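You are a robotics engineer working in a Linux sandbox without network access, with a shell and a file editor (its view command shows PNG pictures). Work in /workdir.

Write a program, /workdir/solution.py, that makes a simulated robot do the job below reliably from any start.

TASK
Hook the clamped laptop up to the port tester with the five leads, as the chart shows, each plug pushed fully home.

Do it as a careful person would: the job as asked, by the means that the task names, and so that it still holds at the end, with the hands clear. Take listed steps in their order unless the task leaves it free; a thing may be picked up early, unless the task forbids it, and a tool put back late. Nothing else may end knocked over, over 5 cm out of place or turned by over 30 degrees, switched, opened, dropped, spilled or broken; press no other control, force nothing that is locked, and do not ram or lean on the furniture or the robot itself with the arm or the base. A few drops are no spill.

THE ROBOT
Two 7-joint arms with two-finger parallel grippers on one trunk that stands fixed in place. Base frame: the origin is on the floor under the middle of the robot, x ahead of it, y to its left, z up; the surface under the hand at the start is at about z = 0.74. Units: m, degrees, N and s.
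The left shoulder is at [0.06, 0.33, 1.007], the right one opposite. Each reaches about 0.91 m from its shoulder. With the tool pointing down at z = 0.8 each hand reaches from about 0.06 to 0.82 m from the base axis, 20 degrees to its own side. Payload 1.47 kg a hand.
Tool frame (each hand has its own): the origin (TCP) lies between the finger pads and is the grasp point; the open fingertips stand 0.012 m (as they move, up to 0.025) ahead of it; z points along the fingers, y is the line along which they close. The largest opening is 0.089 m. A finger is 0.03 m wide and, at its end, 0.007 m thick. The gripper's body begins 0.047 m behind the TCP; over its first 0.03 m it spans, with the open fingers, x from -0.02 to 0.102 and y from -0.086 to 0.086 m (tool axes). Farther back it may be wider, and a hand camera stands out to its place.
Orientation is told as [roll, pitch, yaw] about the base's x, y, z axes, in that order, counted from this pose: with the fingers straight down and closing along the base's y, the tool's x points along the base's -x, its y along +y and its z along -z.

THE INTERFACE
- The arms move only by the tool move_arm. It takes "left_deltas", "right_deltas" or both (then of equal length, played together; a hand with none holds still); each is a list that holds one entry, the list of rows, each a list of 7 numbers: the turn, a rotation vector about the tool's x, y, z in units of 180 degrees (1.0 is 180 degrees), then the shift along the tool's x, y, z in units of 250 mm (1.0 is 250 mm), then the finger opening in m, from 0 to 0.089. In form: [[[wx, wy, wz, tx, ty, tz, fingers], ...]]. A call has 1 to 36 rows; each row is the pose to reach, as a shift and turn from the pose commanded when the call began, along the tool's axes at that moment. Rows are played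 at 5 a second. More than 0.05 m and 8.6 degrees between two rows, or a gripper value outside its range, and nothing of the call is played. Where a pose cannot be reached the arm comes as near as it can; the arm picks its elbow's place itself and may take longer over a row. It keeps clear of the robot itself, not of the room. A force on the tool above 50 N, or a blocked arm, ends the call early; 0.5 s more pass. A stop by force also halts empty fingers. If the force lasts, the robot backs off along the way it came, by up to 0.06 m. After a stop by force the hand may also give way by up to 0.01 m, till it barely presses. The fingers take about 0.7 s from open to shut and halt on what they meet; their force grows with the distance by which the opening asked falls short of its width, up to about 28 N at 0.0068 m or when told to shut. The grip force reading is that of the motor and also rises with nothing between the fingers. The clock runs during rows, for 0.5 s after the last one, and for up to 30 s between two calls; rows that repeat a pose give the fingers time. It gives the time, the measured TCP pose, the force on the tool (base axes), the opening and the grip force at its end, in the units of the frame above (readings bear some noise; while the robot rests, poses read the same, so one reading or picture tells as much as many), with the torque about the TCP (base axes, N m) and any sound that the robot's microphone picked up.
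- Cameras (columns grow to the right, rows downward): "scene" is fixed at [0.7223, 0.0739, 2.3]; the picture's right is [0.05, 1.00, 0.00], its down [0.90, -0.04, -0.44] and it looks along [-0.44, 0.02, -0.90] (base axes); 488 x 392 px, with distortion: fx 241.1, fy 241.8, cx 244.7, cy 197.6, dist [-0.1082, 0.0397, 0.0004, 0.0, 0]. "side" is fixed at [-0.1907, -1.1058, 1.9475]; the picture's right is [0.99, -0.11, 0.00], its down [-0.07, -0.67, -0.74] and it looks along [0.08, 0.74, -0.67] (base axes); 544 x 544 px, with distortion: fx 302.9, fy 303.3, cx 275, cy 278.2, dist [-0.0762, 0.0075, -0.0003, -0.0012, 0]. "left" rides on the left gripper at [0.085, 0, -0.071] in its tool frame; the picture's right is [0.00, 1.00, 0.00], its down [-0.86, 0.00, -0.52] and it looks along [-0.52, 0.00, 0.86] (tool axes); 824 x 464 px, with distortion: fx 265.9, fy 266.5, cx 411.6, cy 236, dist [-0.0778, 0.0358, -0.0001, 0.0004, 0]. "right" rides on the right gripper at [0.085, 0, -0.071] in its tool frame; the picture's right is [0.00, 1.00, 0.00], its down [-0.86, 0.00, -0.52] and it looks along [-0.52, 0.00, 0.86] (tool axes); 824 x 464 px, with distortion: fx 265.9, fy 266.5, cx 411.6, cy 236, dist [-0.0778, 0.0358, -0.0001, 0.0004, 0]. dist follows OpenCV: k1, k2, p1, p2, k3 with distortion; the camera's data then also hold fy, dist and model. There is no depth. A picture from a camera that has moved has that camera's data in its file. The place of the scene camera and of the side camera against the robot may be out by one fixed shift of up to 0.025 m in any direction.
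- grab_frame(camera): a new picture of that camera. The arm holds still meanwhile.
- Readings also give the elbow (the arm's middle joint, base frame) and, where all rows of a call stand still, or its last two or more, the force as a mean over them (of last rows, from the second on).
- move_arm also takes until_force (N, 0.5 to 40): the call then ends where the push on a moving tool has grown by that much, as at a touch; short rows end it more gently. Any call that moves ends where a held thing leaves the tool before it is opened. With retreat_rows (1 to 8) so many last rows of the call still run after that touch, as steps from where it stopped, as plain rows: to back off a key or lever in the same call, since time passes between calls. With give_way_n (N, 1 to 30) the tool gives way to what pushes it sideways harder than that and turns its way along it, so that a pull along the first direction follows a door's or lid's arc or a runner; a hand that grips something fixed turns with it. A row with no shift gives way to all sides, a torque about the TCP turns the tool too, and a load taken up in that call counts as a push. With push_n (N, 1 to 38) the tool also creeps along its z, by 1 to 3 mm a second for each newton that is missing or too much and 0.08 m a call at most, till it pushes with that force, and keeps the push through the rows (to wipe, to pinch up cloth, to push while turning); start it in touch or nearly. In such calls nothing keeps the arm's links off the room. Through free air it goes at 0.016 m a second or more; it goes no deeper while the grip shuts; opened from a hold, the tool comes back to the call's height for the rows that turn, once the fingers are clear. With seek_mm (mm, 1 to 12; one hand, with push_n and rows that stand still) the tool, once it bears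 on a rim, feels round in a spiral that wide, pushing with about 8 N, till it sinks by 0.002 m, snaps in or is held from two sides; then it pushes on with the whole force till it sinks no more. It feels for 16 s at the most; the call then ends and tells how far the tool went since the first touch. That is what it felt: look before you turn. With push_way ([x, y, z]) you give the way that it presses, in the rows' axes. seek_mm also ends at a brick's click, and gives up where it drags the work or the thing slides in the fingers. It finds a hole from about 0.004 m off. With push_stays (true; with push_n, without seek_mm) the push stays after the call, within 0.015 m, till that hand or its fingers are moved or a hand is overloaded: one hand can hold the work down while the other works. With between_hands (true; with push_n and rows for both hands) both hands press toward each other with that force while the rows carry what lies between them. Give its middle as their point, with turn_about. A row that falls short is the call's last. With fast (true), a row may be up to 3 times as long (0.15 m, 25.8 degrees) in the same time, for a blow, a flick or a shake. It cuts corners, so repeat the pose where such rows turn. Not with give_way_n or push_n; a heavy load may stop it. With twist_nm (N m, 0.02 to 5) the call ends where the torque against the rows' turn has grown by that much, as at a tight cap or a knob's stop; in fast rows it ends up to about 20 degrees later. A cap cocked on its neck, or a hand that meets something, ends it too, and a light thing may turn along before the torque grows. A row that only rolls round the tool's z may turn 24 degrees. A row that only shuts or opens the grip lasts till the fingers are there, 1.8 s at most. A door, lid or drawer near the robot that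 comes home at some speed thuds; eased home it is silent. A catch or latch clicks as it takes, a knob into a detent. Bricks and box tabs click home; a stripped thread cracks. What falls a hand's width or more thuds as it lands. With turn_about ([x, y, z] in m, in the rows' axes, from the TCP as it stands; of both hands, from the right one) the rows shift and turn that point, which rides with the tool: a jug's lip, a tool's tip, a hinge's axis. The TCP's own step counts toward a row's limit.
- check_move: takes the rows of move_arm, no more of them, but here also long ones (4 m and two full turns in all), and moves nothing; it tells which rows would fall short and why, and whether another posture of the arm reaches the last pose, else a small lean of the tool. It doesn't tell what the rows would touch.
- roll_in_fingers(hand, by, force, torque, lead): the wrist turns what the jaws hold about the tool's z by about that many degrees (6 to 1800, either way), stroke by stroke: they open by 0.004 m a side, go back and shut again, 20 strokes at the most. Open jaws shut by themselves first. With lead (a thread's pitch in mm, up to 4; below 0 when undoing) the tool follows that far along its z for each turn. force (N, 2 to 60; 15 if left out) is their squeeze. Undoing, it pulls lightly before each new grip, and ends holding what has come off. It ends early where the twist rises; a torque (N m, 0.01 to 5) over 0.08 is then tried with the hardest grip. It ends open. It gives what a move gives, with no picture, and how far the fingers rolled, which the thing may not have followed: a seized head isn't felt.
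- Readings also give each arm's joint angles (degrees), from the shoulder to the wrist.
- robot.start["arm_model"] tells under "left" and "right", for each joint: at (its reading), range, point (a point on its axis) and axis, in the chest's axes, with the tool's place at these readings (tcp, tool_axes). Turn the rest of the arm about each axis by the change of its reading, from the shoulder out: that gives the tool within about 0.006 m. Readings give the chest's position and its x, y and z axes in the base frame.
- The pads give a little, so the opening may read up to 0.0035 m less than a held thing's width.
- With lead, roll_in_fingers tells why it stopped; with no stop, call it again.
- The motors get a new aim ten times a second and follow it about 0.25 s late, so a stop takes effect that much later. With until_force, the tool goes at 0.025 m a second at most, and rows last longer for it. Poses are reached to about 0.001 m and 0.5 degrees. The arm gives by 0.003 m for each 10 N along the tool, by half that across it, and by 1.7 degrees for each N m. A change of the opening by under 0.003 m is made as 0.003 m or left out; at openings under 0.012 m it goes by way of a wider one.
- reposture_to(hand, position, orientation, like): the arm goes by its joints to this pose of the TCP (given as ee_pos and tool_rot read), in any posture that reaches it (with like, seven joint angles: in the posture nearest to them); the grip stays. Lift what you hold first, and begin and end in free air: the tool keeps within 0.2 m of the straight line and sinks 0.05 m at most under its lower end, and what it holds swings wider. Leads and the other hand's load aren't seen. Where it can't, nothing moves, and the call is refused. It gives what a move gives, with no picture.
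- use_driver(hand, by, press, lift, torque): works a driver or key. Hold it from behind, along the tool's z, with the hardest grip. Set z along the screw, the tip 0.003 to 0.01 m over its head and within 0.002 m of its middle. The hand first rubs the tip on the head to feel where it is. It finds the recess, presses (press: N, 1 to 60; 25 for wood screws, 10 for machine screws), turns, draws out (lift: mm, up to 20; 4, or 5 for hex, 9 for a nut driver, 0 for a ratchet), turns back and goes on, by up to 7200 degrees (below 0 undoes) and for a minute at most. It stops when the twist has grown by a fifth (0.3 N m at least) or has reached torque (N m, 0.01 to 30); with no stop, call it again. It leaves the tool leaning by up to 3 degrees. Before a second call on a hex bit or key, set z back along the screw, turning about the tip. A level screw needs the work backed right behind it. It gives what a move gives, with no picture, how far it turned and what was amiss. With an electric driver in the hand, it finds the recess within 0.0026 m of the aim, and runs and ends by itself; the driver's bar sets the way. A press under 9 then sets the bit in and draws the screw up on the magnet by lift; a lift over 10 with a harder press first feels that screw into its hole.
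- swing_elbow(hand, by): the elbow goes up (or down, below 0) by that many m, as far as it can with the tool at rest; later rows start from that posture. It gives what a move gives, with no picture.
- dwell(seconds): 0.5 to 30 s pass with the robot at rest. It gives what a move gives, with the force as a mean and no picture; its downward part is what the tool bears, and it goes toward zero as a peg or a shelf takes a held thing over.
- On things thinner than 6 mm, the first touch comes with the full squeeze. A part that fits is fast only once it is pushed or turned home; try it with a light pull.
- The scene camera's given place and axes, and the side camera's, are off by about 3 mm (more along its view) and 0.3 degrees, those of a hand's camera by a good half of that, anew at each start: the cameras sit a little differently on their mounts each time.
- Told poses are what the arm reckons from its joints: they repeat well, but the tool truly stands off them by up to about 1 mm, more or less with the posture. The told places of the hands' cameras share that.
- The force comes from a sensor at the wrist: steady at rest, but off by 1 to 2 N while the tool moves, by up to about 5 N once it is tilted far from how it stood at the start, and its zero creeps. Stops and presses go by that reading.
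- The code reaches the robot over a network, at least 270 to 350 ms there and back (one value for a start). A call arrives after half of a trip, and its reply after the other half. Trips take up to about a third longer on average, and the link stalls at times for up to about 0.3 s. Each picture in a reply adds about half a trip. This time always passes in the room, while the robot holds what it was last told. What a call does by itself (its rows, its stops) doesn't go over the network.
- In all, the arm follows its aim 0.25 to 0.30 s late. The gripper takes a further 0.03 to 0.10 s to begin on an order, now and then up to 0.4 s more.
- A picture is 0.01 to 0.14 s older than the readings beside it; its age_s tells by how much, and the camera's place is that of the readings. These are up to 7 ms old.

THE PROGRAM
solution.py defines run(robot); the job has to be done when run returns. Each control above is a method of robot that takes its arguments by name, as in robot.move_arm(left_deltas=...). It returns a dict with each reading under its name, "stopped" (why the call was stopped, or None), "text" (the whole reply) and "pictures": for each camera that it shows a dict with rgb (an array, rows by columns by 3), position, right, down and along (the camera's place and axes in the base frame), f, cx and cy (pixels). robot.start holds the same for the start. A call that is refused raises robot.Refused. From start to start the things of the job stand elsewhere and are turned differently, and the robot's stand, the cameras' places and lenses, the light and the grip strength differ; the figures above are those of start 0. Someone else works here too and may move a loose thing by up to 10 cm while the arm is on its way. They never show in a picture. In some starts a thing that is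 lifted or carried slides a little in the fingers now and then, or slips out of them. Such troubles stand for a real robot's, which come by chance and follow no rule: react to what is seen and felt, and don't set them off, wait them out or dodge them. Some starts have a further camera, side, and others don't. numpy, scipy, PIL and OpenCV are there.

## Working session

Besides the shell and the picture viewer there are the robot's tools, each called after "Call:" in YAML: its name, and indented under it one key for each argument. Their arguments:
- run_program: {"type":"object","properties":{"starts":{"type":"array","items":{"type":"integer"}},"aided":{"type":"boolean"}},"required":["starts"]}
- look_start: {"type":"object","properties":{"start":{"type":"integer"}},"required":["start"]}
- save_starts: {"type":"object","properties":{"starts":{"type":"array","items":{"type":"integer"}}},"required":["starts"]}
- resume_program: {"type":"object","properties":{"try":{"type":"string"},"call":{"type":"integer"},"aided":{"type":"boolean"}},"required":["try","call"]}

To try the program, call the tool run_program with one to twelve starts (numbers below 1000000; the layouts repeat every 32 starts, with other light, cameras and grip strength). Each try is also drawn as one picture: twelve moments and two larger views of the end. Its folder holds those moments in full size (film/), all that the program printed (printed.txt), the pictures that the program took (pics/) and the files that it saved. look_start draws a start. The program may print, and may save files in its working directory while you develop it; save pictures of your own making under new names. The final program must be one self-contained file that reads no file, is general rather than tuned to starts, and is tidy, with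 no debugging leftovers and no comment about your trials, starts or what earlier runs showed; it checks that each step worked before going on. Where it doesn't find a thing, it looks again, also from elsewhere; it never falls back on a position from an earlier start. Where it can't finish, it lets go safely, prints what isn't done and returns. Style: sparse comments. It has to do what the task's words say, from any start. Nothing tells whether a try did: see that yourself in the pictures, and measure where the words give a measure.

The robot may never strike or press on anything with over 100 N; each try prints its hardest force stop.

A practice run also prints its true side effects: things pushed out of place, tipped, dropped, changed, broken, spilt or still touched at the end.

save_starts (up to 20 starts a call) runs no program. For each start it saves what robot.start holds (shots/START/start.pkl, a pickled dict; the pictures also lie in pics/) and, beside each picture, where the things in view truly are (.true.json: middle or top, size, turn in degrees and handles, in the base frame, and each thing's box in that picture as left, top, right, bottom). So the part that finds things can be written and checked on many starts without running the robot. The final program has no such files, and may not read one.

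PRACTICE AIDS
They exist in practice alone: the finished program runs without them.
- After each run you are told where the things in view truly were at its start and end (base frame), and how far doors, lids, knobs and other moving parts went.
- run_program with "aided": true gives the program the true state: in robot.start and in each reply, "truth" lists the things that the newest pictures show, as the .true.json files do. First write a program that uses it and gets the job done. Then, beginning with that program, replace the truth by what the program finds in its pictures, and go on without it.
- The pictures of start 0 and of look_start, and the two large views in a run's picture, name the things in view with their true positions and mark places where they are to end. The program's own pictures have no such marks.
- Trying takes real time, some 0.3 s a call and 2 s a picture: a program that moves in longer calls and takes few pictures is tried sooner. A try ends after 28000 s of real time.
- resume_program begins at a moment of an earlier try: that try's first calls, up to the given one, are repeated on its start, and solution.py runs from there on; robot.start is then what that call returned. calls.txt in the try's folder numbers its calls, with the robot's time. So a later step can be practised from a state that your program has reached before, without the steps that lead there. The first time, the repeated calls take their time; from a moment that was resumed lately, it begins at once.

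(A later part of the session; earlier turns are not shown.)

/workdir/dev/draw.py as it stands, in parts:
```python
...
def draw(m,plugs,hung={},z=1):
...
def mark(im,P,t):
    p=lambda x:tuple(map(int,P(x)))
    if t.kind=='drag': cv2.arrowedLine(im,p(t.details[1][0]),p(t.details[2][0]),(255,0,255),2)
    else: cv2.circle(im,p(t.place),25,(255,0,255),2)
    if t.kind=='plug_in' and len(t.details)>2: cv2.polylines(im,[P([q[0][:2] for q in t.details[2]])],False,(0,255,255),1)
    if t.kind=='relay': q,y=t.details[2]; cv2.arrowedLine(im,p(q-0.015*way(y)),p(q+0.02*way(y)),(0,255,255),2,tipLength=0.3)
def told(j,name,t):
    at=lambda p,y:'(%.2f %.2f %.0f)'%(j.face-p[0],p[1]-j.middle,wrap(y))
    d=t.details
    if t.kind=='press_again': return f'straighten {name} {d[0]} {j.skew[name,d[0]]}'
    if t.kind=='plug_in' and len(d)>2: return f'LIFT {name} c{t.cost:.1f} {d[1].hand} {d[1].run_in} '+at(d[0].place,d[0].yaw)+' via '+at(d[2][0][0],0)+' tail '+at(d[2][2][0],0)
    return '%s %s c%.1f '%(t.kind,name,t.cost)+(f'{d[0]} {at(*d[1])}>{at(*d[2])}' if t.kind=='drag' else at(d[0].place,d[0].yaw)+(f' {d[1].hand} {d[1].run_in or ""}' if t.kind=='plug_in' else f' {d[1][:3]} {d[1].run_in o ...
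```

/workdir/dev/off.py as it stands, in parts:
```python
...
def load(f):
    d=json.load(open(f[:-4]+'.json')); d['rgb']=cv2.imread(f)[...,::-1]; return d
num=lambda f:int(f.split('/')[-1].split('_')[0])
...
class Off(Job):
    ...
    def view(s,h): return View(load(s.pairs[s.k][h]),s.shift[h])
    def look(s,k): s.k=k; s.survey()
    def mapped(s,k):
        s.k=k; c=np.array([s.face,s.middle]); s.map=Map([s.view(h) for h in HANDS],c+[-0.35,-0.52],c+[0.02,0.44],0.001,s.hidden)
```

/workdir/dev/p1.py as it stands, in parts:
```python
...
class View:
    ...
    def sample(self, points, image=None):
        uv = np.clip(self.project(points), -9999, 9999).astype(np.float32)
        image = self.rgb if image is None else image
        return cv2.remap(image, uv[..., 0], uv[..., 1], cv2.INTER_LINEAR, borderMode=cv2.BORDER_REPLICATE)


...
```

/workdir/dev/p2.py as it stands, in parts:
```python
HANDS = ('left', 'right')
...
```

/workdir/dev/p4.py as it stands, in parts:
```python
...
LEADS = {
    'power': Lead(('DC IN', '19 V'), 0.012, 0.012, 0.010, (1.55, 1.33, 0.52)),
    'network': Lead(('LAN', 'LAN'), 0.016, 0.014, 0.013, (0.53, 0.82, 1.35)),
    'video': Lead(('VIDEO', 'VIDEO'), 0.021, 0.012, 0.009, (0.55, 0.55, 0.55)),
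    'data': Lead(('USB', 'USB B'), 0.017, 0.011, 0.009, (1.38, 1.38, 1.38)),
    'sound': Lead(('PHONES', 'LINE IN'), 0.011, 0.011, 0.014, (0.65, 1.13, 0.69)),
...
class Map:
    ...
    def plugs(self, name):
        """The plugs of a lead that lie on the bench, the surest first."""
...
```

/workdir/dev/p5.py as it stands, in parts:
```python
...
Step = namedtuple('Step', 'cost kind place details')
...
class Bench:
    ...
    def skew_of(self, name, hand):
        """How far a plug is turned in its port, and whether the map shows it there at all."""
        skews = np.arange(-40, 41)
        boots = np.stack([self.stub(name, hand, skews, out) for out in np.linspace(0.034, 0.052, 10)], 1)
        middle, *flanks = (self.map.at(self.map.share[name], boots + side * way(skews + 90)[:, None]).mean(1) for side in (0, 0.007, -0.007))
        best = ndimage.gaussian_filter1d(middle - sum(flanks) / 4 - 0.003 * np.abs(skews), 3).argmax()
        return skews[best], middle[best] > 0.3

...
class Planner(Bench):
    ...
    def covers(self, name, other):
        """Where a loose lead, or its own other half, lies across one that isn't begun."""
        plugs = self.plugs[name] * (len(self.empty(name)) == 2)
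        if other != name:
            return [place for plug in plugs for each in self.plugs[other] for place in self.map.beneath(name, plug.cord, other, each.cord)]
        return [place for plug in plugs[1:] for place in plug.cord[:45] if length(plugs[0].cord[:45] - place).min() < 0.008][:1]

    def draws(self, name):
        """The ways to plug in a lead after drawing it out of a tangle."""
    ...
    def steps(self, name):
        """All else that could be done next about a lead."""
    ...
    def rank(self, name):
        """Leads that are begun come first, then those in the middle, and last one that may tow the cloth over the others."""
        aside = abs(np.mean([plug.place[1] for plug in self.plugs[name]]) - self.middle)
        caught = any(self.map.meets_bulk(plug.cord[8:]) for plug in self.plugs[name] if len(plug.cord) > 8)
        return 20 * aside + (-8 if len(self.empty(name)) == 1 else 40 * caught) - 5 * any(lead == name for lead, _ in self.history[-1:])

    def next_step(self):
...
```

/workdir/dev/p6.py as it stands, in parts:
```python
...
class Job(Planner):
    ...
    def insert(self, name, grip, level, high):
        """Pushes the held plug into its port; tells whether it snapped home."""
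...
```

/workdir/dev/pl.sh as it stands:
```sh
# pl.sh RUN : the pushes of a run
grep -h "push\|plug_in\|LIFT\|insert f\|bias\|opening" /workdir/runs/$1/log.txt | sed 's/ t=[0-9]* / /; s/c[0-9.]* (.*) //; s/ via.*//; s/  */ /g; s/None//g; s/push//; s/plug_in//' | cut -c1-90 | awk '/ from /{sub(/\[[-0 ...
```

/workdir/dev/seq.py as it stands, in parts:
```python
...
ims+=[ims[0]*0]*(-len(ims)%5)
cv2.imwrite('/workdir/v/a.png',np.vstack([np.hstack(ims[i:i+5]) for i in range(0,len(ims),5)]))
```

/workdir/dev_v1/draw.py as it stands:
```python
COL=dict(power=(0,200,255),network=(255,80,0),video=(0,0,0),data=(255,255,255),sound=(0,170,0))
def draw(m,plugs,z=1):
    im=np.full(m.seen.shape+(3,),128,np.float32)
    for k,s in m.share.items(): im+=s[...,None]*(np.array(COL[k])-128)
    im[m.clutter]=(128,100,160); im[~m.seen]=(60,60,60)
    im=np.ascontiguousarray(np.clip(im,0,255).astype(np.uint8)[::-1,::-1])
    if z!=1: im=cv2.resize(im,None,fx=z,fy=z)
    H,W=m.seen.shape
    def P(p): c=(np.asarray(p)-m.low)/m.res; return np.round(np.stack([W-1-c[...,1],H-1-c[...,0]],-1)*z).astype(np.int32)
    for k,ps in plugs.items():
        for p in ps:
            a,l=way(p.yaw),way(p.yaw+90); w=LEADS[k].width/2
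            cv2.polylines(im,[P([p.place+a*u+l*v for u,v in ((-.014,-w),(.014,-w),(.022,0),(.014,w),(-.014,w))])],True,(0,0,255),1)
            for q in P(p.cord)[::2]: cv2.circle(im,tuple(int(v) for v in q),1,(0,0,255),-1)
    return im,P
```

```bash
cd /workdir; cat dev/draw.py; sed -n 40,200p dev/off.py; cat > dev/x30.py <<'E'
import sys; sys.path.insert(0,'/workdir/dev')
exec(open('/workdir/dev/off.py').read()); exec(open('/workdir/dev/draw.py').read())
j=Off('062_start833129')
print([(k,num(p['left']),num(p['right'])) for k,p in enumerate(j.pairs[:18])])
E
python dev/x30.py
```

```text
COL=dict(power=(0,200,255),network=(255,80,0),video=(0,0,0),data=(255,255,255),sound=(0,170,0))
def draw(m,plugs,hung={},z=1):
    im=np.full(m.seen.shape+(3,),128,np.float32)
    for k,s in m.share.items(): im+=s[...,None]*(np.array(COL[k])-128)
    im[m.clutter]=(128,100,160); im[~m.seen]=(60,60,60)
    im=np.ascontiguousarray(np.clip(im,0,255).astype(np.uint8)[::-1,::-1])
    if z!=1: im=cv2.resize(im,None,fx=z,fy=z)
    H,W=m.seen.shape
    def P(p): c=(np.asarray(p)-m.low)/m.res; return np.round(np.stack([W-1-c[...,1],H-1-c[...,0]],-1)*z).astype(np.int32)
    for k,ps in plugs.items():
        for p in ps:
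            a,l=way(p.yaw),way(p.yaw+90); w=LEADS[k].width/2
            cv2.polylines(im,[P([p.place+a*u+l*v for u,v in ((-.014,-w),(.014,-w),(.022,0),(.014,w),(-.014,w))])],True,(0,0,255) if p.shows else (255,255,0),1)
            for q in P(p.cord)[::2]: cv2.circle(im,tuple(int(v) for v in q),1,(0,0,255),-1)
    for c in hung.values():
        for q in P(c)[::2]: cv2.circle(im, tuple(map(int, q)), 1, (255, 255, 0), -1)
    return im,P

def mark(im,P,t):
    p=lambda x:tuple(map(int,P(x)))
    if t.kind=='drag': cv2.arrowedLine(im,p(t.details[1][0]),p(t.details[2][0]),(255,0,255),2)
    else: cv2.circle(im,p(t.place),25,(255,0,255),2)
    if t.kind=='plug_in' and len(t.details)>2: cv2.polylines(im,[P([q[0][:2] for q in t.details[2]])],False,(0,255,255),1)
    if t.kind=='relay': q,y=t.details[2]; cv2.arrowedLine(im,p(q-0.015*way(y)),p(q+0.02*way(y)),(0,255,255),2,tipLength=0.3)
def told(j,name,t):
    at=lambda p,y:'(%.2f %.2f %.0f)'%(j.face-p[0],p[1]-j.middle,wrap(y))
    d=t.details
    if t.kind=='press_again': return f'straighten {name} {d[0]} {j.skew[name,d[0]]}'
    if t.kind=='plug_in' and len(d)>2: return f'LIFT {name} c{t.cost:.1f} {d[1].hand} {d[1].run_in} '+at(d[0].place,d[0].yaw)+' via '+at(d[2][0][0],0)+' tail '+at(d[2][2][0],0)
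    return '%s %s c%.1f '%(t.kind,name,t.cost)+(f'{d[0]} {at(*d[1])}>{at(*d[2])}' if t.kind=='drag' else at(d[0].place,d[0].yaw)+(f' {d[1].hand} {d[1].run_in or ""}' if t.kind=='plug_in' else f' {d[1][:3]} {d[1].run_in or ""} >{at(*d[2])}'))
[(0, 13, 14), (1, 47, 48), (2, 75, 76), (3, 88, 89), (4, 101, 102), (5, 118, 119), (6, 137, 138), (7, 158, 159), (8, 175, 176), (9, 195, 196), (10, 213, 214), (11, 227, 228), (12, 252, 253), (13, 271, 272), (14, 281, 282), (15, 290, 291), (16, 300, 301), (17, 309, 310)]
```

```bash
cd /workdir; cat > dev/x30.py <<'E'
import sys; sys.path.insert(0,'/workdir/dev')
exec(open('/workdir/dev/off.py').read()); exec(open('/workdir/dev/draw.py').read())
j=Off('062_start833129')
ims=[]
for k in range(16):
    # which ports show a plug
    j.mapped(k)
    j.filled={(n,h) for n in LEADS for h in HANDS if j.skew_of(n,h)[1] and n!='video'}
    j.look(k)
    name,t=j.next_step()
    print(k,sorted(j.filled),'\n    ',told(j,name,t) if t else None,{n:len(p) for n,p in j.plugs.items()},flush=True)
    if t: j.history.append((name,t))
    im,P=draw(j.map,j.plugs,j.hung)
    if t: mark(im,P,t)
    cv2.putText(im,f'{k} {t.kind if t else ""} {name}',(5,30),0,.8,(0,255,255),2)
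    ims.append(im[:,120:840])
cv2.imwrite('/workdir/v/a.png',np.vstack([np.hstack(ims[i:i+2]) for i in (0,2,8,10,12,14)][:3]))
cv2.imwrite('/workdir/v/b.png',np.vstack([np.hstack(ims[i:i+2]) for i in (10,12,14)]))
E
python dev/x30.py
```

```text
0 [] 
     LIFT sound c-0.0 left 0.0 (0.07 -0.05 -17) via (0.21 -0.01 0) tail (0.28 -0.13 0) {'power': 2, 'network': 2, 'video': 2, 'data': 2, 'sound': 2}
1 [('sound', 'left')] 
     plug_in sound c0.3 (0.28 -0.10 -83) right  {'power': 2, 'network': 2, 'video': 2, 'data': 2, 'sound': 1}
2 [('sound', 'left'), ('sound', 'right')] 
     drag network c1.3 right (0.11 -0.32 14)>(0.16 -0.34 14) {'power': 2, 'network': 2, 'video': 2, 'data': 2, 'sound': 0}
3 [('sound', 'left'), ('sound', 'right')] 
     drag network c1.2 right (0.24 -0.28 -2)>(0.33 -0.30 -2) {'power': 2, 'network': 2, 'video': 2, 'data': 2, 'sound': 0}
4 [('sound', 'left'), ('sound', 'right')] 
     relay network c3.4 (0.17 -0.28 10) ('right', 0, -15)  >(0.25 0.07 35) {'power': 2, 'network': 2, 'video': 2, 'data': 2, 'sound': 0}
5 [('sound', 'left'), ('sound', 'right')] 
     plug_in network c0.3 (0.17 -0.32 -47) right  {'power': 2, 'network': 2, 'video': 2, 'data': 2, 'sound': 0}
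6 [('network', 'right'), ('sound', 'left'), ('sound', 'right')] 
     plug_in network c0.3 (0.25 0.06 58) left  {'power': 2, 'network': 1, 'video': 2, 'data': 2, 'sound': 0}
7 [('network', 'left'), ('network', 'right'), ('sound', 'left'), ('sound', 'right')] 
     relay data c2.7 (0.16 0.20 7) ('left', 0, -15)  >(0.28 -0.09 -35) {'power': 2, 'network': 0, 'video': 2, 'data': 2, 'sound': 0}
8 [('network', 'left'), ('network', 'right'), ('sound', 'left'), ('sound', 'right')] 
     plug_in data c0.2 (0.17 0.26 33) left  {'power': 2, 'network': 0, 'video': 2, 'data': 2, 'sound': 0}
9 [('data', 'left'), ('network', 'left'), ('network', 'right'), ('sound', 'left'), ('sound', 'right')] 
     plug_in data c0.3 (0.28 -0.09 -79) right  {'power': 2, 'network': 0, 'video': 2, 'data': 1, 'sound': 0}
10 [('data', 'left'), ('data', 'right'), ('network', 'left'), ('network', 'right'), ('sound', 'left'), ('sound', 'right')] 
     drag power c2.7 right (0.19 -0.05 33)>(0.33 -0.25 33) {'power': 2, 'network': 0, 'video': 2, 'data': 0, 'sound': 0}
11 [('data', 'left'), ('data', 'right'), ('network', 'left'), ('network', 'right'), ('sound', 'left'), ('sound', 'right')] 
     LIFT power c8.0 right 0.015 (0.19 -0.15 27) via (0.21 -0.13 0) tail (0.27 0.05 0) {'power': 2, 'network': 0, 'video': 2, 'data': 0, 'sound': 0}
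12 [('data', 'left'), ('data', 'right'), ('network', 'left'), ('network', 'right'), ('power', 'right'), ('sound', 'left'), ('sound', 'right')] 
     plug_in power c0.3 (0.26 0.02 89) left  {'power': 1, 'network': 0, 'video': 2, 'data': 0, 'sound': 0}
13 [('data', 'left'), ('data', 'right'), ('network', 'left'), ('network', 'right'), ('power', 'left'), ('power', 'right'), ('sound', 'left'), ('sound', 'right')] 
     drag video c12.6 left (0.04 0.36 0)>(0.21 0.24 27) {'power': 0, 'network': 0, 'video': 2, 'data': 0, 'sound': 0}
14 [('data', 'left'), ('data', 'right'), ('network', 'left'), ('network', 'right'), ('power', 'left'), ('power', 'right'), ('sound', 'left'), ('sound', 'right')] 
     drag video c15.5 left (0.05 0.36 0)>(0.24 0.23 27) {'power': 0, 'network': 0, 'video': 2, 'data': 0, 'sound': 0}
15 [('data', 'left'), ('data', 'right'), ('network', 'left'), ('network', 'right'), ('power', 'left'), ('power', 'right'), ('sound', 'left'), ('sound', 'right')] 
     drag video c15.0 left (0.06 0.36 0)>(0.25 0.23 26) {'power': 0, 'network': 0, 'video': 2, 'data': 0, 'sound': 0}
```

View /workdir/v/b.png

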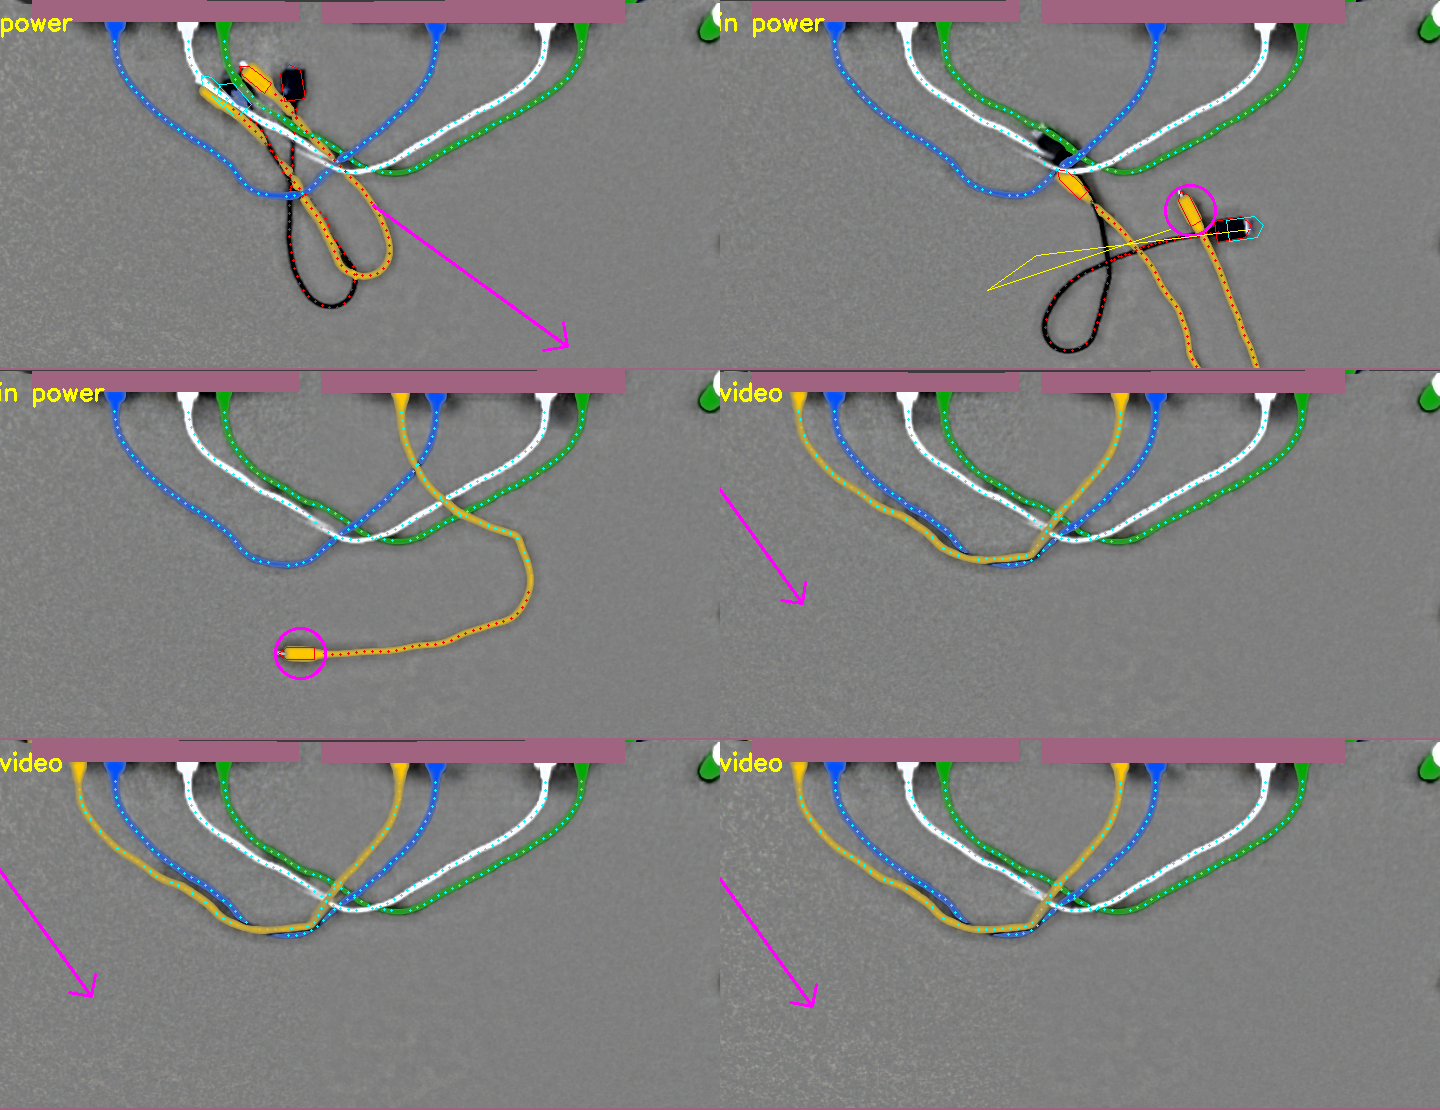

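```bash
cd /workdir; cat > dev/x31.py <<'E'
import sys; sys.path.insert(0,'/workdir/dev')
exec(open('/workdir/dev/off.py').read()); exec(open('/workdir/dev/draw.py').read())
j=Off('062_start833129')
g=np.stack(np.meshgrid(np.arange(j.face-.05,j.face-.40,-.0006),np.arange(j.middle+.12,j.middle-.28,-.0006),[.744],indexing='ij'),-1)[:,:,0]
ims=[]
for k in (10,11):
    j.k=k; ims.append(j.view('right').sample(g)[...,::-1])
a=np.hstack(ims).astype(np.uint8)
fs=[f for f in sorted(glob.glob('/workdir/runs/062_start833129/pics/*.png'),key=num) if 228<num(f)<252]; print(fs)
b=cv2.imread(fs[0]); 
j.k=13; c=cv2.imread(j.pairs[13]['left'])
cv2.imwrite('/workdir/v/a.png',np.vstack([cv2.resize(a,(1648,int(a.shape[0]*1648/a.shape[1]))),np.hstack([b,c])]))
j.filled={(n,h) for n in ('data','network','sound') for h in HANDS}
j.look(11)
for n in ('power','video'):
    print(n,[(np.round([j.face-p.place[0],p.place[1]-j.middle],3),round(p.yaw),len(p.cord),p.shows) for p in j.plugs[n]])
    for o in ('power','video'): print('covers',n,o,j.covers(n,o))
    print('rank',j.rank(n))
    for s in list(j.steps(n))+list(j.draws(n)): print('   ',told(j,n,s))
E
python dev/x31.py; sed -n 200,235p runs/062_start833129/calls.txt
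```

```text
['/workdir/runs/062_start833129/pics/230_right.png']
power [(array([ 0.166, -0.034]), 46, 51, True), (array([ 0.191, -0.151]), 27, 37, True)]
covers power power []
covers power video [array([ 0.405, -0.093]), array([ 0.405, -0.093]), array([ 0.421, -0.158]), array([ 0.42 , -0.158])]
rank 1.8507800558858067
    relay power c4.5 (0.17 -0.03 46) ('right', 0, 0)  >(0.23 0.00 35)
    drag power c4.0 right (0.25 -0.18 -159)>(0.18 -0.38 -133)
    plug_in power c12.7 (0.19 -0.15 27) right 0.015
    relay power c6.5 (0.19 -0.15 27) ('right', 0, -15) 0.015 >(0.23 0.00 -35)
    drag power c3.4 left (0.25 -0.18 18)>(0.29 -0.31 51)
    LIFT power c8.0 right 0.015 (0.19 -0.15 27) via (0.21 -0.13 0) tail (0.27 0.05 0)
    LIFT power c8.4 left 0.015 (0.19 -0.15 27) via (0.21 -0.13 0) tail (0.27 0.01 0)
video [(array([ 0.21, -0.19]), -81, 58, True), (array([ 0.209, -0.203]), -82, 57, False)]
covers video power []
covers video video [array([ 0.421, -0.166])]
rank 3.9293539314957364
    drag video c5.1 right (0.26 -0.04 -60)>(0.27 -0.01 -60)
    drag video c2.8 right (0.26 -0.04 -63)>(0.28 0.20 -70)
200 476.9 s move_arm
201 481.9 s move_arm
202 484.8 s move_arm
203 488.3 s move_arm
204 494.4 s move_arm
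205 497.1 s move_arm
206 500.6 s move_arm
207 505.3 s move_arm
208 508.2 s move_arm
209 509.5 s move_arm
210 510.8 s move_arm
211 512.1 s move_arm
212 515.2 s move_arm
213 515.5 s grab_frame
214 516.0 s grab_frame
215 521.2 s move_arm
216 521.5 s grab_frame
217 523.0 s move_arm
218 525.3 s move_arm
219 526.6 s move_arm
220 528.3 s move_arm
221 531.6 s move_arm
222 534.0 s move_arm
223 537.5 s move_arm
224 541.0 s move_arm
225 544.0 s move_arm
226 545.2 s move_arm
227 546.6 s move_arm
228 548.0 s move_arm
229 550.9 s move_arm
230 553.4 s reposture_to
231 553.8 s grab_frame
232 554.3 s grab_frame
233 559.0 s move_arm
234 560.3 s move_arm
235 562.6 s move_arm
```

View /workdir/v/a.png

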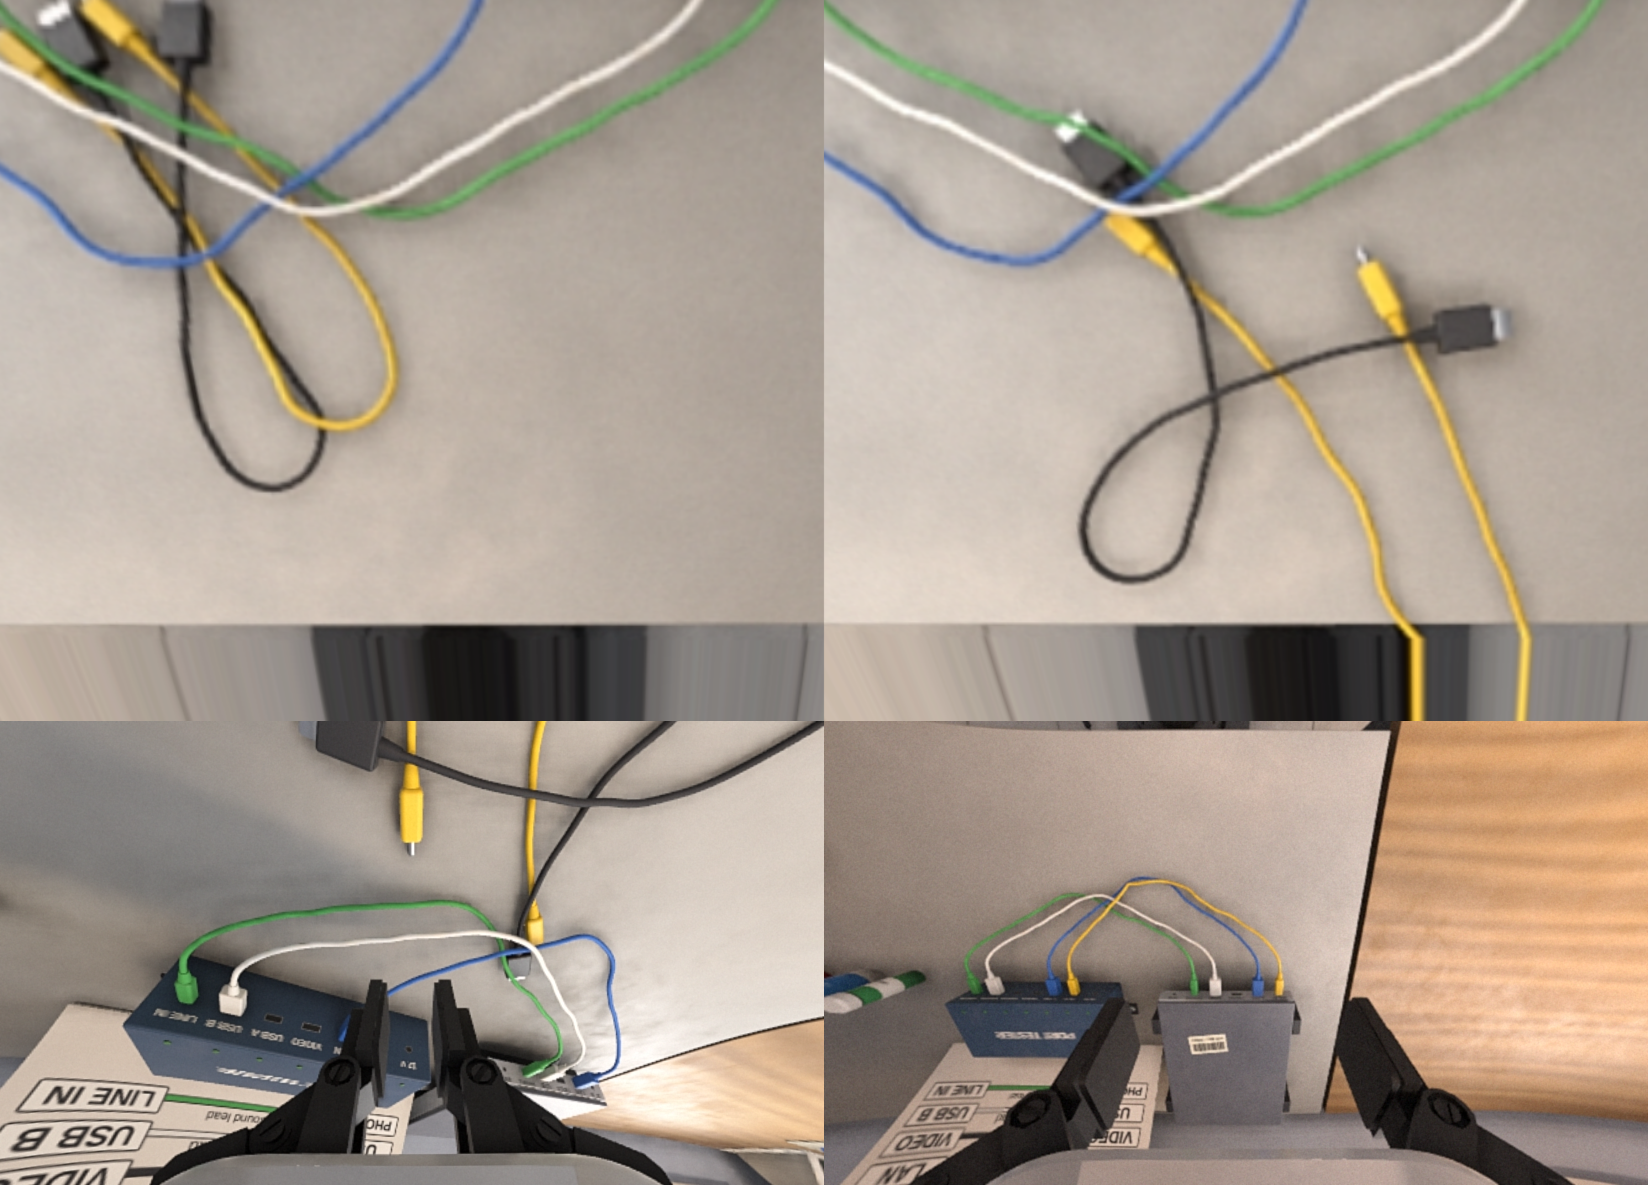

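```bash
cd /workdir; grep -H "LIFT" runs/0[4-6]*/log.txt | sed 's#runs/##; s#/log.txt##' | cut -c1-150; echo; ls -d runs/0[4-6]* | wc -l; ls runs/0[4-6]*/log.txt | wc -l
```

```text
044_start103:0 t=20 call 11 LIFT video c0.0 right 0.0 (0.07 0.04 20) via (0.21 -0.03 0) tail (0.27 0.02 0)
044_start103:1 t=106 call 39 LIFT video c-0.0 right 0.0 (0.17 -0.01 -28) via (0.19 -0.00 0) tail (0.27 0.01 0)
044_start132:15 t=472 call 225 LIFT sound c-0.0 right 0.0 (0.12 -0.12 37) via (0.21 -0.26 0) tail (0.27 -0.05 0)
044_start135:0 t=21 call 11 LIFT video c-0.0 right 0.0 (0.07 0.04 19) via (0.20 -0.05 0) tail (0.27 0.02 0)
046_start132:12 t=400 call 191 LIFT network c0.2 right 0.0 (0.14 -0.27 -2) via (0.21 -0.28 0) tail (0.27 0.02 0)
046_start132:13 t=492 call 226 LIFT network c3.6 right 0.015 (0.26 0.03 20) via (0.21 0.02 0) tail (0.25 0.02 0)
046_start132:22 t=813 call 368 LIFT network c3.6 right 0.015 (0.21 0.03 14) via (0.21 0.02 0) tail (0.24 0.02 0)
046_start132:24 t=966 call 432 LIFT network c3.7 left 0.045 (0.24 0.05 -20) via (0.21 0.06 0) tail (0.27 0.00 0)
050_start132:9 t=363 call 170 LIFT network c0.2 right 0.0 (0.07 -0.33 1) via (0.21 -0.28 0) tail (0.27 0.02 0)
051_start16:2 t=106 call 48 LIFT sound c0.1 right 0.0 (0.12 -0.13 22) via (0.21 -0.20 0) tail (0.27 -0.00 0)
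051_start16:10 t=366 call 165 LIFT network c3.5 right 0.03 (0.21 -0.20 -10) via (0.21 -0.20 0) tail (0.27 0.02 0)
051_start16:14 t=554 call 241 LIFT data c4.6 left 0.0 (0.18 0.29 -19) via (0.21 0.26 0) tail (0.27 -0.00 0)
051_start16:16 t=665 call 284 LIFT network c3.9 right 0.015 (0.25 0.14 -61) via (0.21 0.20 0) tail (0.27 0.02 0)
051_start18:1 t=50 call 22 LIFT power c-0.1 right 0.0 (0.03 0.02 20) via (0.11 0.05 0) tail (0.27 0.10 0)
051_start20:0 t=24 call 11 LIFT video c0.0 right 0.0 (0.17 -0.08 5) via (0.21 -0.14 0) tail (0.27 -0.00 0)
051_start20:12 t=322 call 147 LIFT sound c-0.0 left 0.0 (0.16 -0.07 -43) via (0.18 -0.04 0) tail (0.27 -0.04 0)
051_start21:3 t=124 call 55 LIFT video c4.7 right 0.0 (0.20 -0.03 21) via (0.21 -0.18 0) tail (0.27 0.00 0)
051_start21:5 t=244 call 99 LIFT sound c0.0 right 0.0 (0.12 -0.09 20) via (0.21 -0.21 0) tail (0.27 -0.00 0)
051_start22:8 t=278 call 125 LIFT power c0.1 left 0.0 (0.16 0.15 16) via (0.21 0.24 0) tail (0.27 -0.00 0)
051_start23:0 t=26 call 11 LIFT video c-0.0 left 0.0 (0.12 0.01 -31) via (0.21 0.07 0) tail (0.26 -0.03 0)
051_start23:18 t=601 call 260 LIFT power c4.2 left 0.015 (0.25 -0.26 87) via (0.21 -0.31 0) tail (0.27 -0.00 0)
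053_start16:0 t=367 call 3 LIFT network c3.5 right 0.03 (0.21 -0.20 -10) via (0.21 -0.20 0) tail (0.27 0.02 0)
060_start972617:7 t=542 call 101 LIFT power c7.9 right 0.015 (0.18 -0.13 32) via (0.21 -0.08 0) tail (0.26 0.06 0)
061_start324:10 t=374 call 167 LIFT network c0.2 right 0.0 (0.06 -0.33 1) via (0.21 -0.28 0) tail (0.27 0.02 0)
061_start329:0 t=28 call 11 LIFT sound c-0.0 left 0.0 (0.06 -0.05 -17) via (0.21 -0.01 0) tail (0.28 -0.12 0)
061_start329:12 t=486 call 201 LIFT video c3.7 right 0.045 (0.23 0.03 -84) via (0.21 0.08 0) tail (0.22 -0.00 0)
061_start329:24 t=799 call 356 LIFT power c3.5 left 0.015 (0.22 0.11 60) via (0.21 0.10 0) tail (0.27 0.07 0)
061_start329:33 t=1008 call 462 LIFT power c3.6 right 0.015 (0.26 0.12 68) via (0.21 0.06 0) tail (0.25 0.05 0)
061_start329:34 t=1027 call 473 LIFT power c5.6 left 0.015 (0.26 0.11 63) via (0.21 0.10 0) tail (0.24 -0.00 0)
061_start329:35 t=1044 call 484 LIFT power c7.6 left 0.015 (0.26 0.11 60) via (0.21 0.10 0) tail (0.25 -0.00 0)
061_start329:37 t=1089 call 510 LIFT power c0.2 left 0.0 (0.24 0.08 108) via (0.21 -0.02 0) tail (0.27 -0.00 0)
061_start333:0 t=29 call 11 LIFT video c0.1 left 0.0 (0.08 0.02 -7) via (0.21 0.06 0) tail (0.27 -0.01 0)
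061_start333:1 t=49 call 22 LIFT video c0.0 left 0.0 (0.09 -0.03 -12) via (0.21 0.06 0) tail (0.27 -0.02 0)
061_start336:2 t=114 call 48 LIFT sound c0.0 right 0.0 (0.13 -0.13 22) via (0.21 -0.20 0) tail (0.27 -0.01 0)
061_start338:1 t=54 call 22 LIFT power c-0.2 right 0.0 (0.08 0.06 30) via (0.11 0.04 0) tail (0.27 0.09 0)
061_start343:0 t=27 call 11 LIFT video c-0.0 left 0.0 (0.12 0.01 -32) via (0.21 0.07 0) tail (0.26 -0.03 0)
061_start343:3 t=168 call 65 LIFT power c-0.1 left 0.0 (0.17 0.19 79) via (0.19 0.13 0) tail (0.27 -0.00 0)
061_start350:0 t=28 call 11 LIFT data c-0.3 left 0.0 (0.05 0.10 12) via (0.12 0.16 0) tail (0.28 -0.11 0)

83
39
```

```bash
cd /workdir; cat > dev/x32.py <<'E'
import sys; sys.path.insert(0,'/workdir/dev')
exec(open('/workdir/dev/off.py').read()); exec(open('/workdir/dev/draw.py').read())
j=Off('062_start833129')
j.filled={(n,h) for n in ('data','network','sound','power') for h in HANDS}
j.look(13); im,P=draw(j.map,j.plugs,j.hung)
g=np.dstack([j.map.grid,np.full(j.map.seen.shape,.743)])[::-1,::-1]
raw=j.view('left').sample(g)[...,::-1].astype(np.uint8)
cv2.imwrite('/workdir/v/a.png',np.vstack([im,raw]))
E
python dev/x32.py
cat > dev/x33.py <<'E'
import sys; sys.path.insert(0,'/workdir/dev')
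exec(open('/workdir/dev/off.py').read()); exec(open('/workdir/dev/draw.py').read())
import re,pickle
from multiprocessing import Pool
def one(a):
    r,k,line=a
    try:
        j=Off(r); s=pickle.load(open(f'/workdir/runs/{r}/s{k:02d}.pkl','rb'))
        j.filled=set(s['filled']); j.history=[(n,Step(0,kk,p,())) for n,kk,p in s.get('history',[])]
        j.look(k); name=line.split('LIFT ')[1].split()[0]
        over={o:bool(j.covers(o,name)) for o in LEADS if j.covers(name,o)}
        edge=max(j.face-p.cord[:,0].min() for p in j.plugs[name])
        n,t=j.next_step()
        return f'{r} {k} {name} over={over} deepest={edge:.2f} now: {told(j,n,t)[:60]}'
    except Exception as e: return f'{r} {k} ERR {e!r}'
jobs=[(f.split('/')[3],int(l.split()[0]),l) for f in sorted(glob.glob('/workdir/runs/0[4-6]*/log.txt')) for l in open(f) if 'LIFT' in l and f.split('/')[3][:3] not in ('053','060')]
with Pool(8) as p:
    for x in p.imap(one,jobs): print(x,flush=True)
E
nproc; time python dev/x33.py
```

```text
2
044_start103 0 video over={'sound': True} deepest=0.27 now: LIFT video c0.0 right 0.0 (0.07 0.04 20) via (0.21 -0.03 0) 
044_start103 1 video over={'video': True} deepest=0.30 now: LIFT video c-0.0 right 0.0 (0.17 -0.01 -28) via (0.19 -0.00 
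044_start132 15 sound over={'network': True} deepest=0.30 now: LIFT sound c-0.0 right 0.0 (0.12 -0.12 37) via (0.21 -0.26 0
044_start135 0 video over={'sound': True} deepest=0.27 now: LIFT video c-0.0 right 0.0 (0.07 0.04 19) via (0.20 -0.05 0)
046_start132 12 network over={'sound': True} deepest=0.34 now: LIFT network c0.2 right 0.0 (0.14 -0.27 -2) via (0.21 -0.28 
046_start132 13 network over={'network': True} deepest=0.35 now: LIFT network c3.6 right 0.015 (0.26 0.03 20) via (0.21 0.02 
046_start132 22 network over={'network': True} deepest=0.35 now: LIFT network c3.6 right 0.015 (0.21 0.03 14) via (0.21 0.02 
046_start132 24 network over={'network': True} deepest=0.35 now: LIFT network c3.7 left 0.045 (0.24 0.05 -20) via (0.21 0.06 
050_start132 9 network over={'sound': True} deepest=0.30 now: LIFT network c0.2 right 0.0 (0.07 -0.33 1) via (0.21 -0.28 0
051_start16 2 sound over={'network': True} deepest=0.35 now: LIFT sound c0.1 right 0.0 (0.12 -0.13 22) via (0.21 -0.20 0)
051_start16 10 network over={'network': True} deepest=0.35 now: LIFT network c3.5 right 0.03 (0.21 -0.20 -10) via (0.21 -0.2
051_start16 14 data over={'network': False} deepest=0.33 now: LIFT data c4.6 left 0.0 (0.18 0.29 -19) via (0.21 0.26 0) ta
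051_start16 16 network over={'network': True} deepest=0.35 now: LIFT network c3.9 right 0.015 (0.25 0.14 -61) via (0.21 0.20
051_start18 1 power over={'power': True} deepest=0.27 now: LIFT power c-0.1 right 0.0 (0.03 0.02 20) via (0.11 0.05 0) 
051_start20 0 video over={'network': True, 'sound': False} deepest=0.35 now: LIFT video c0.0 right 0.0 (0.17 -0.08 5) via (0.21 -0.14 0) 
051_start20 12 sound over={'sound': True} deepest=0.32 now: LIFT sound c-0.0 left 0.0 (0.16 -0.07 -43) via (0.18 -0.04 0
051_start21 3 video over={'sound': False} deepest=0.35 now: LIFT video c4.7 right 0.0 (0.20 -0.03 21) via (0.21 -0.18 0)
051_start21 5 sound over={'network': True} deepest=0.33 now: LIFT sound c0.0 right 0.0 (0.12 -0.09 20) via (0.21 -0.21 0)
051_start22 8 power over={'data': True} deepest=0.35 now: LIFT power c0.1 left 0.0 (0.16 0.15 16) via (0.21 0.24 0) ta
051_start23 0 video over={'power': True} deepest=0.34 now: LIFT video c-0.0 left 0.0 (0.12 0.01 -31) via (0.21 0.07 0) 
051_start23 18 power over={'power': True} deepest=0.34 now: LIFT power c4.2 left 0.015 (0.25 -0.26 87) via (0.21 -0.31 0
061_start324 10 network over={'sound': True} deepest=0.29 now: LIFT network c0.2 right 0.0 (0.06 -0.33 1) via (0.21 -0.28 0
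061_start329 0 sound over={'video': True} deepest=0.30 now: LIFT sound c-0.0 left 0.0 (0.06 -0.05 -17) via (0.21 -0.01 0
061_start329 12 video over={'power': False, 'video': True} deepest=0.34 now: LIFT video c3.7 right 0.045 (0.23 0.03 -84) via (0.21 0.08 0
061_start329 24 power over={'power': True} deepest=0.33 now: LIFT power c3.5 left 0.015 (0.22 0.11 60) via (0.21 0.10 0) 
061_start329 33 power over={'power': True} deepest=0.33 now: LIFT power c3.6 right 0.015 (0.26 0.12 68) via (0.21 0.06 0)
061_start329 34 power over={'power': True} deepest=0.34 now: LIFT power c5.6 left 0.015 (0.26 0.11 63) via (0.21 0.10 0) 
061_start329 35 power over={'power': True} deepest=0.35 now: LIFT power c7.6 left 0.015 (0.26 0.11 60) via (0.21 0.10 0) 
061_start329 37 power over={'power': True} deepest=0.23 now: LIFT power c0.2 left 0.0 (0.24 0.08 108) via (0.21 -0.02 0) 
061_start333 0 video over={'power': True} deepest=0.31 now: LIFT video c0.1 left 0.0 (0.08 0.02 -7) via (0.21 0.06 0) ta
061_start333 1 video over={'power': True} deepest=0.31 now: LIFT video c0.0 left 0.0 (0.09 -0.03 -12) via (0.21 0.06 0) 
061_start336 2 sound over={'network': True} deepest=0.35 now: LIFT sound c0.0 right 0.0 (0.13 -0.13 22) via (0.21 -0.20 0)
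061_start338 1 power over={'power': True} deepest=0.27 now: LIFT power c-0.2 right 0.0 (0.08 0.06 30) via (0.11 0.04 0) 
061_start343 0 video over={'power': True} deepest=0.34 now: LIFT video c-0.0 left 0.0 (0.12 0.01 -32) via (0.21 0.07 0) 
061_start343 3 power over={'power': True} deepest=0.27 now: LIFT power c-0.1 left 0.0 (0.17 0.19 79) via (0.19 0.13 0) t
061_start350 0 data over={'data': True} deepest=0.25 now: LIFT data c-0.3 left 0.0 (0.05 0.10 12) via (0.12 0.16 0) ta
real	5m33.483s
user	10m55.082s
sys	0m2.741s
```

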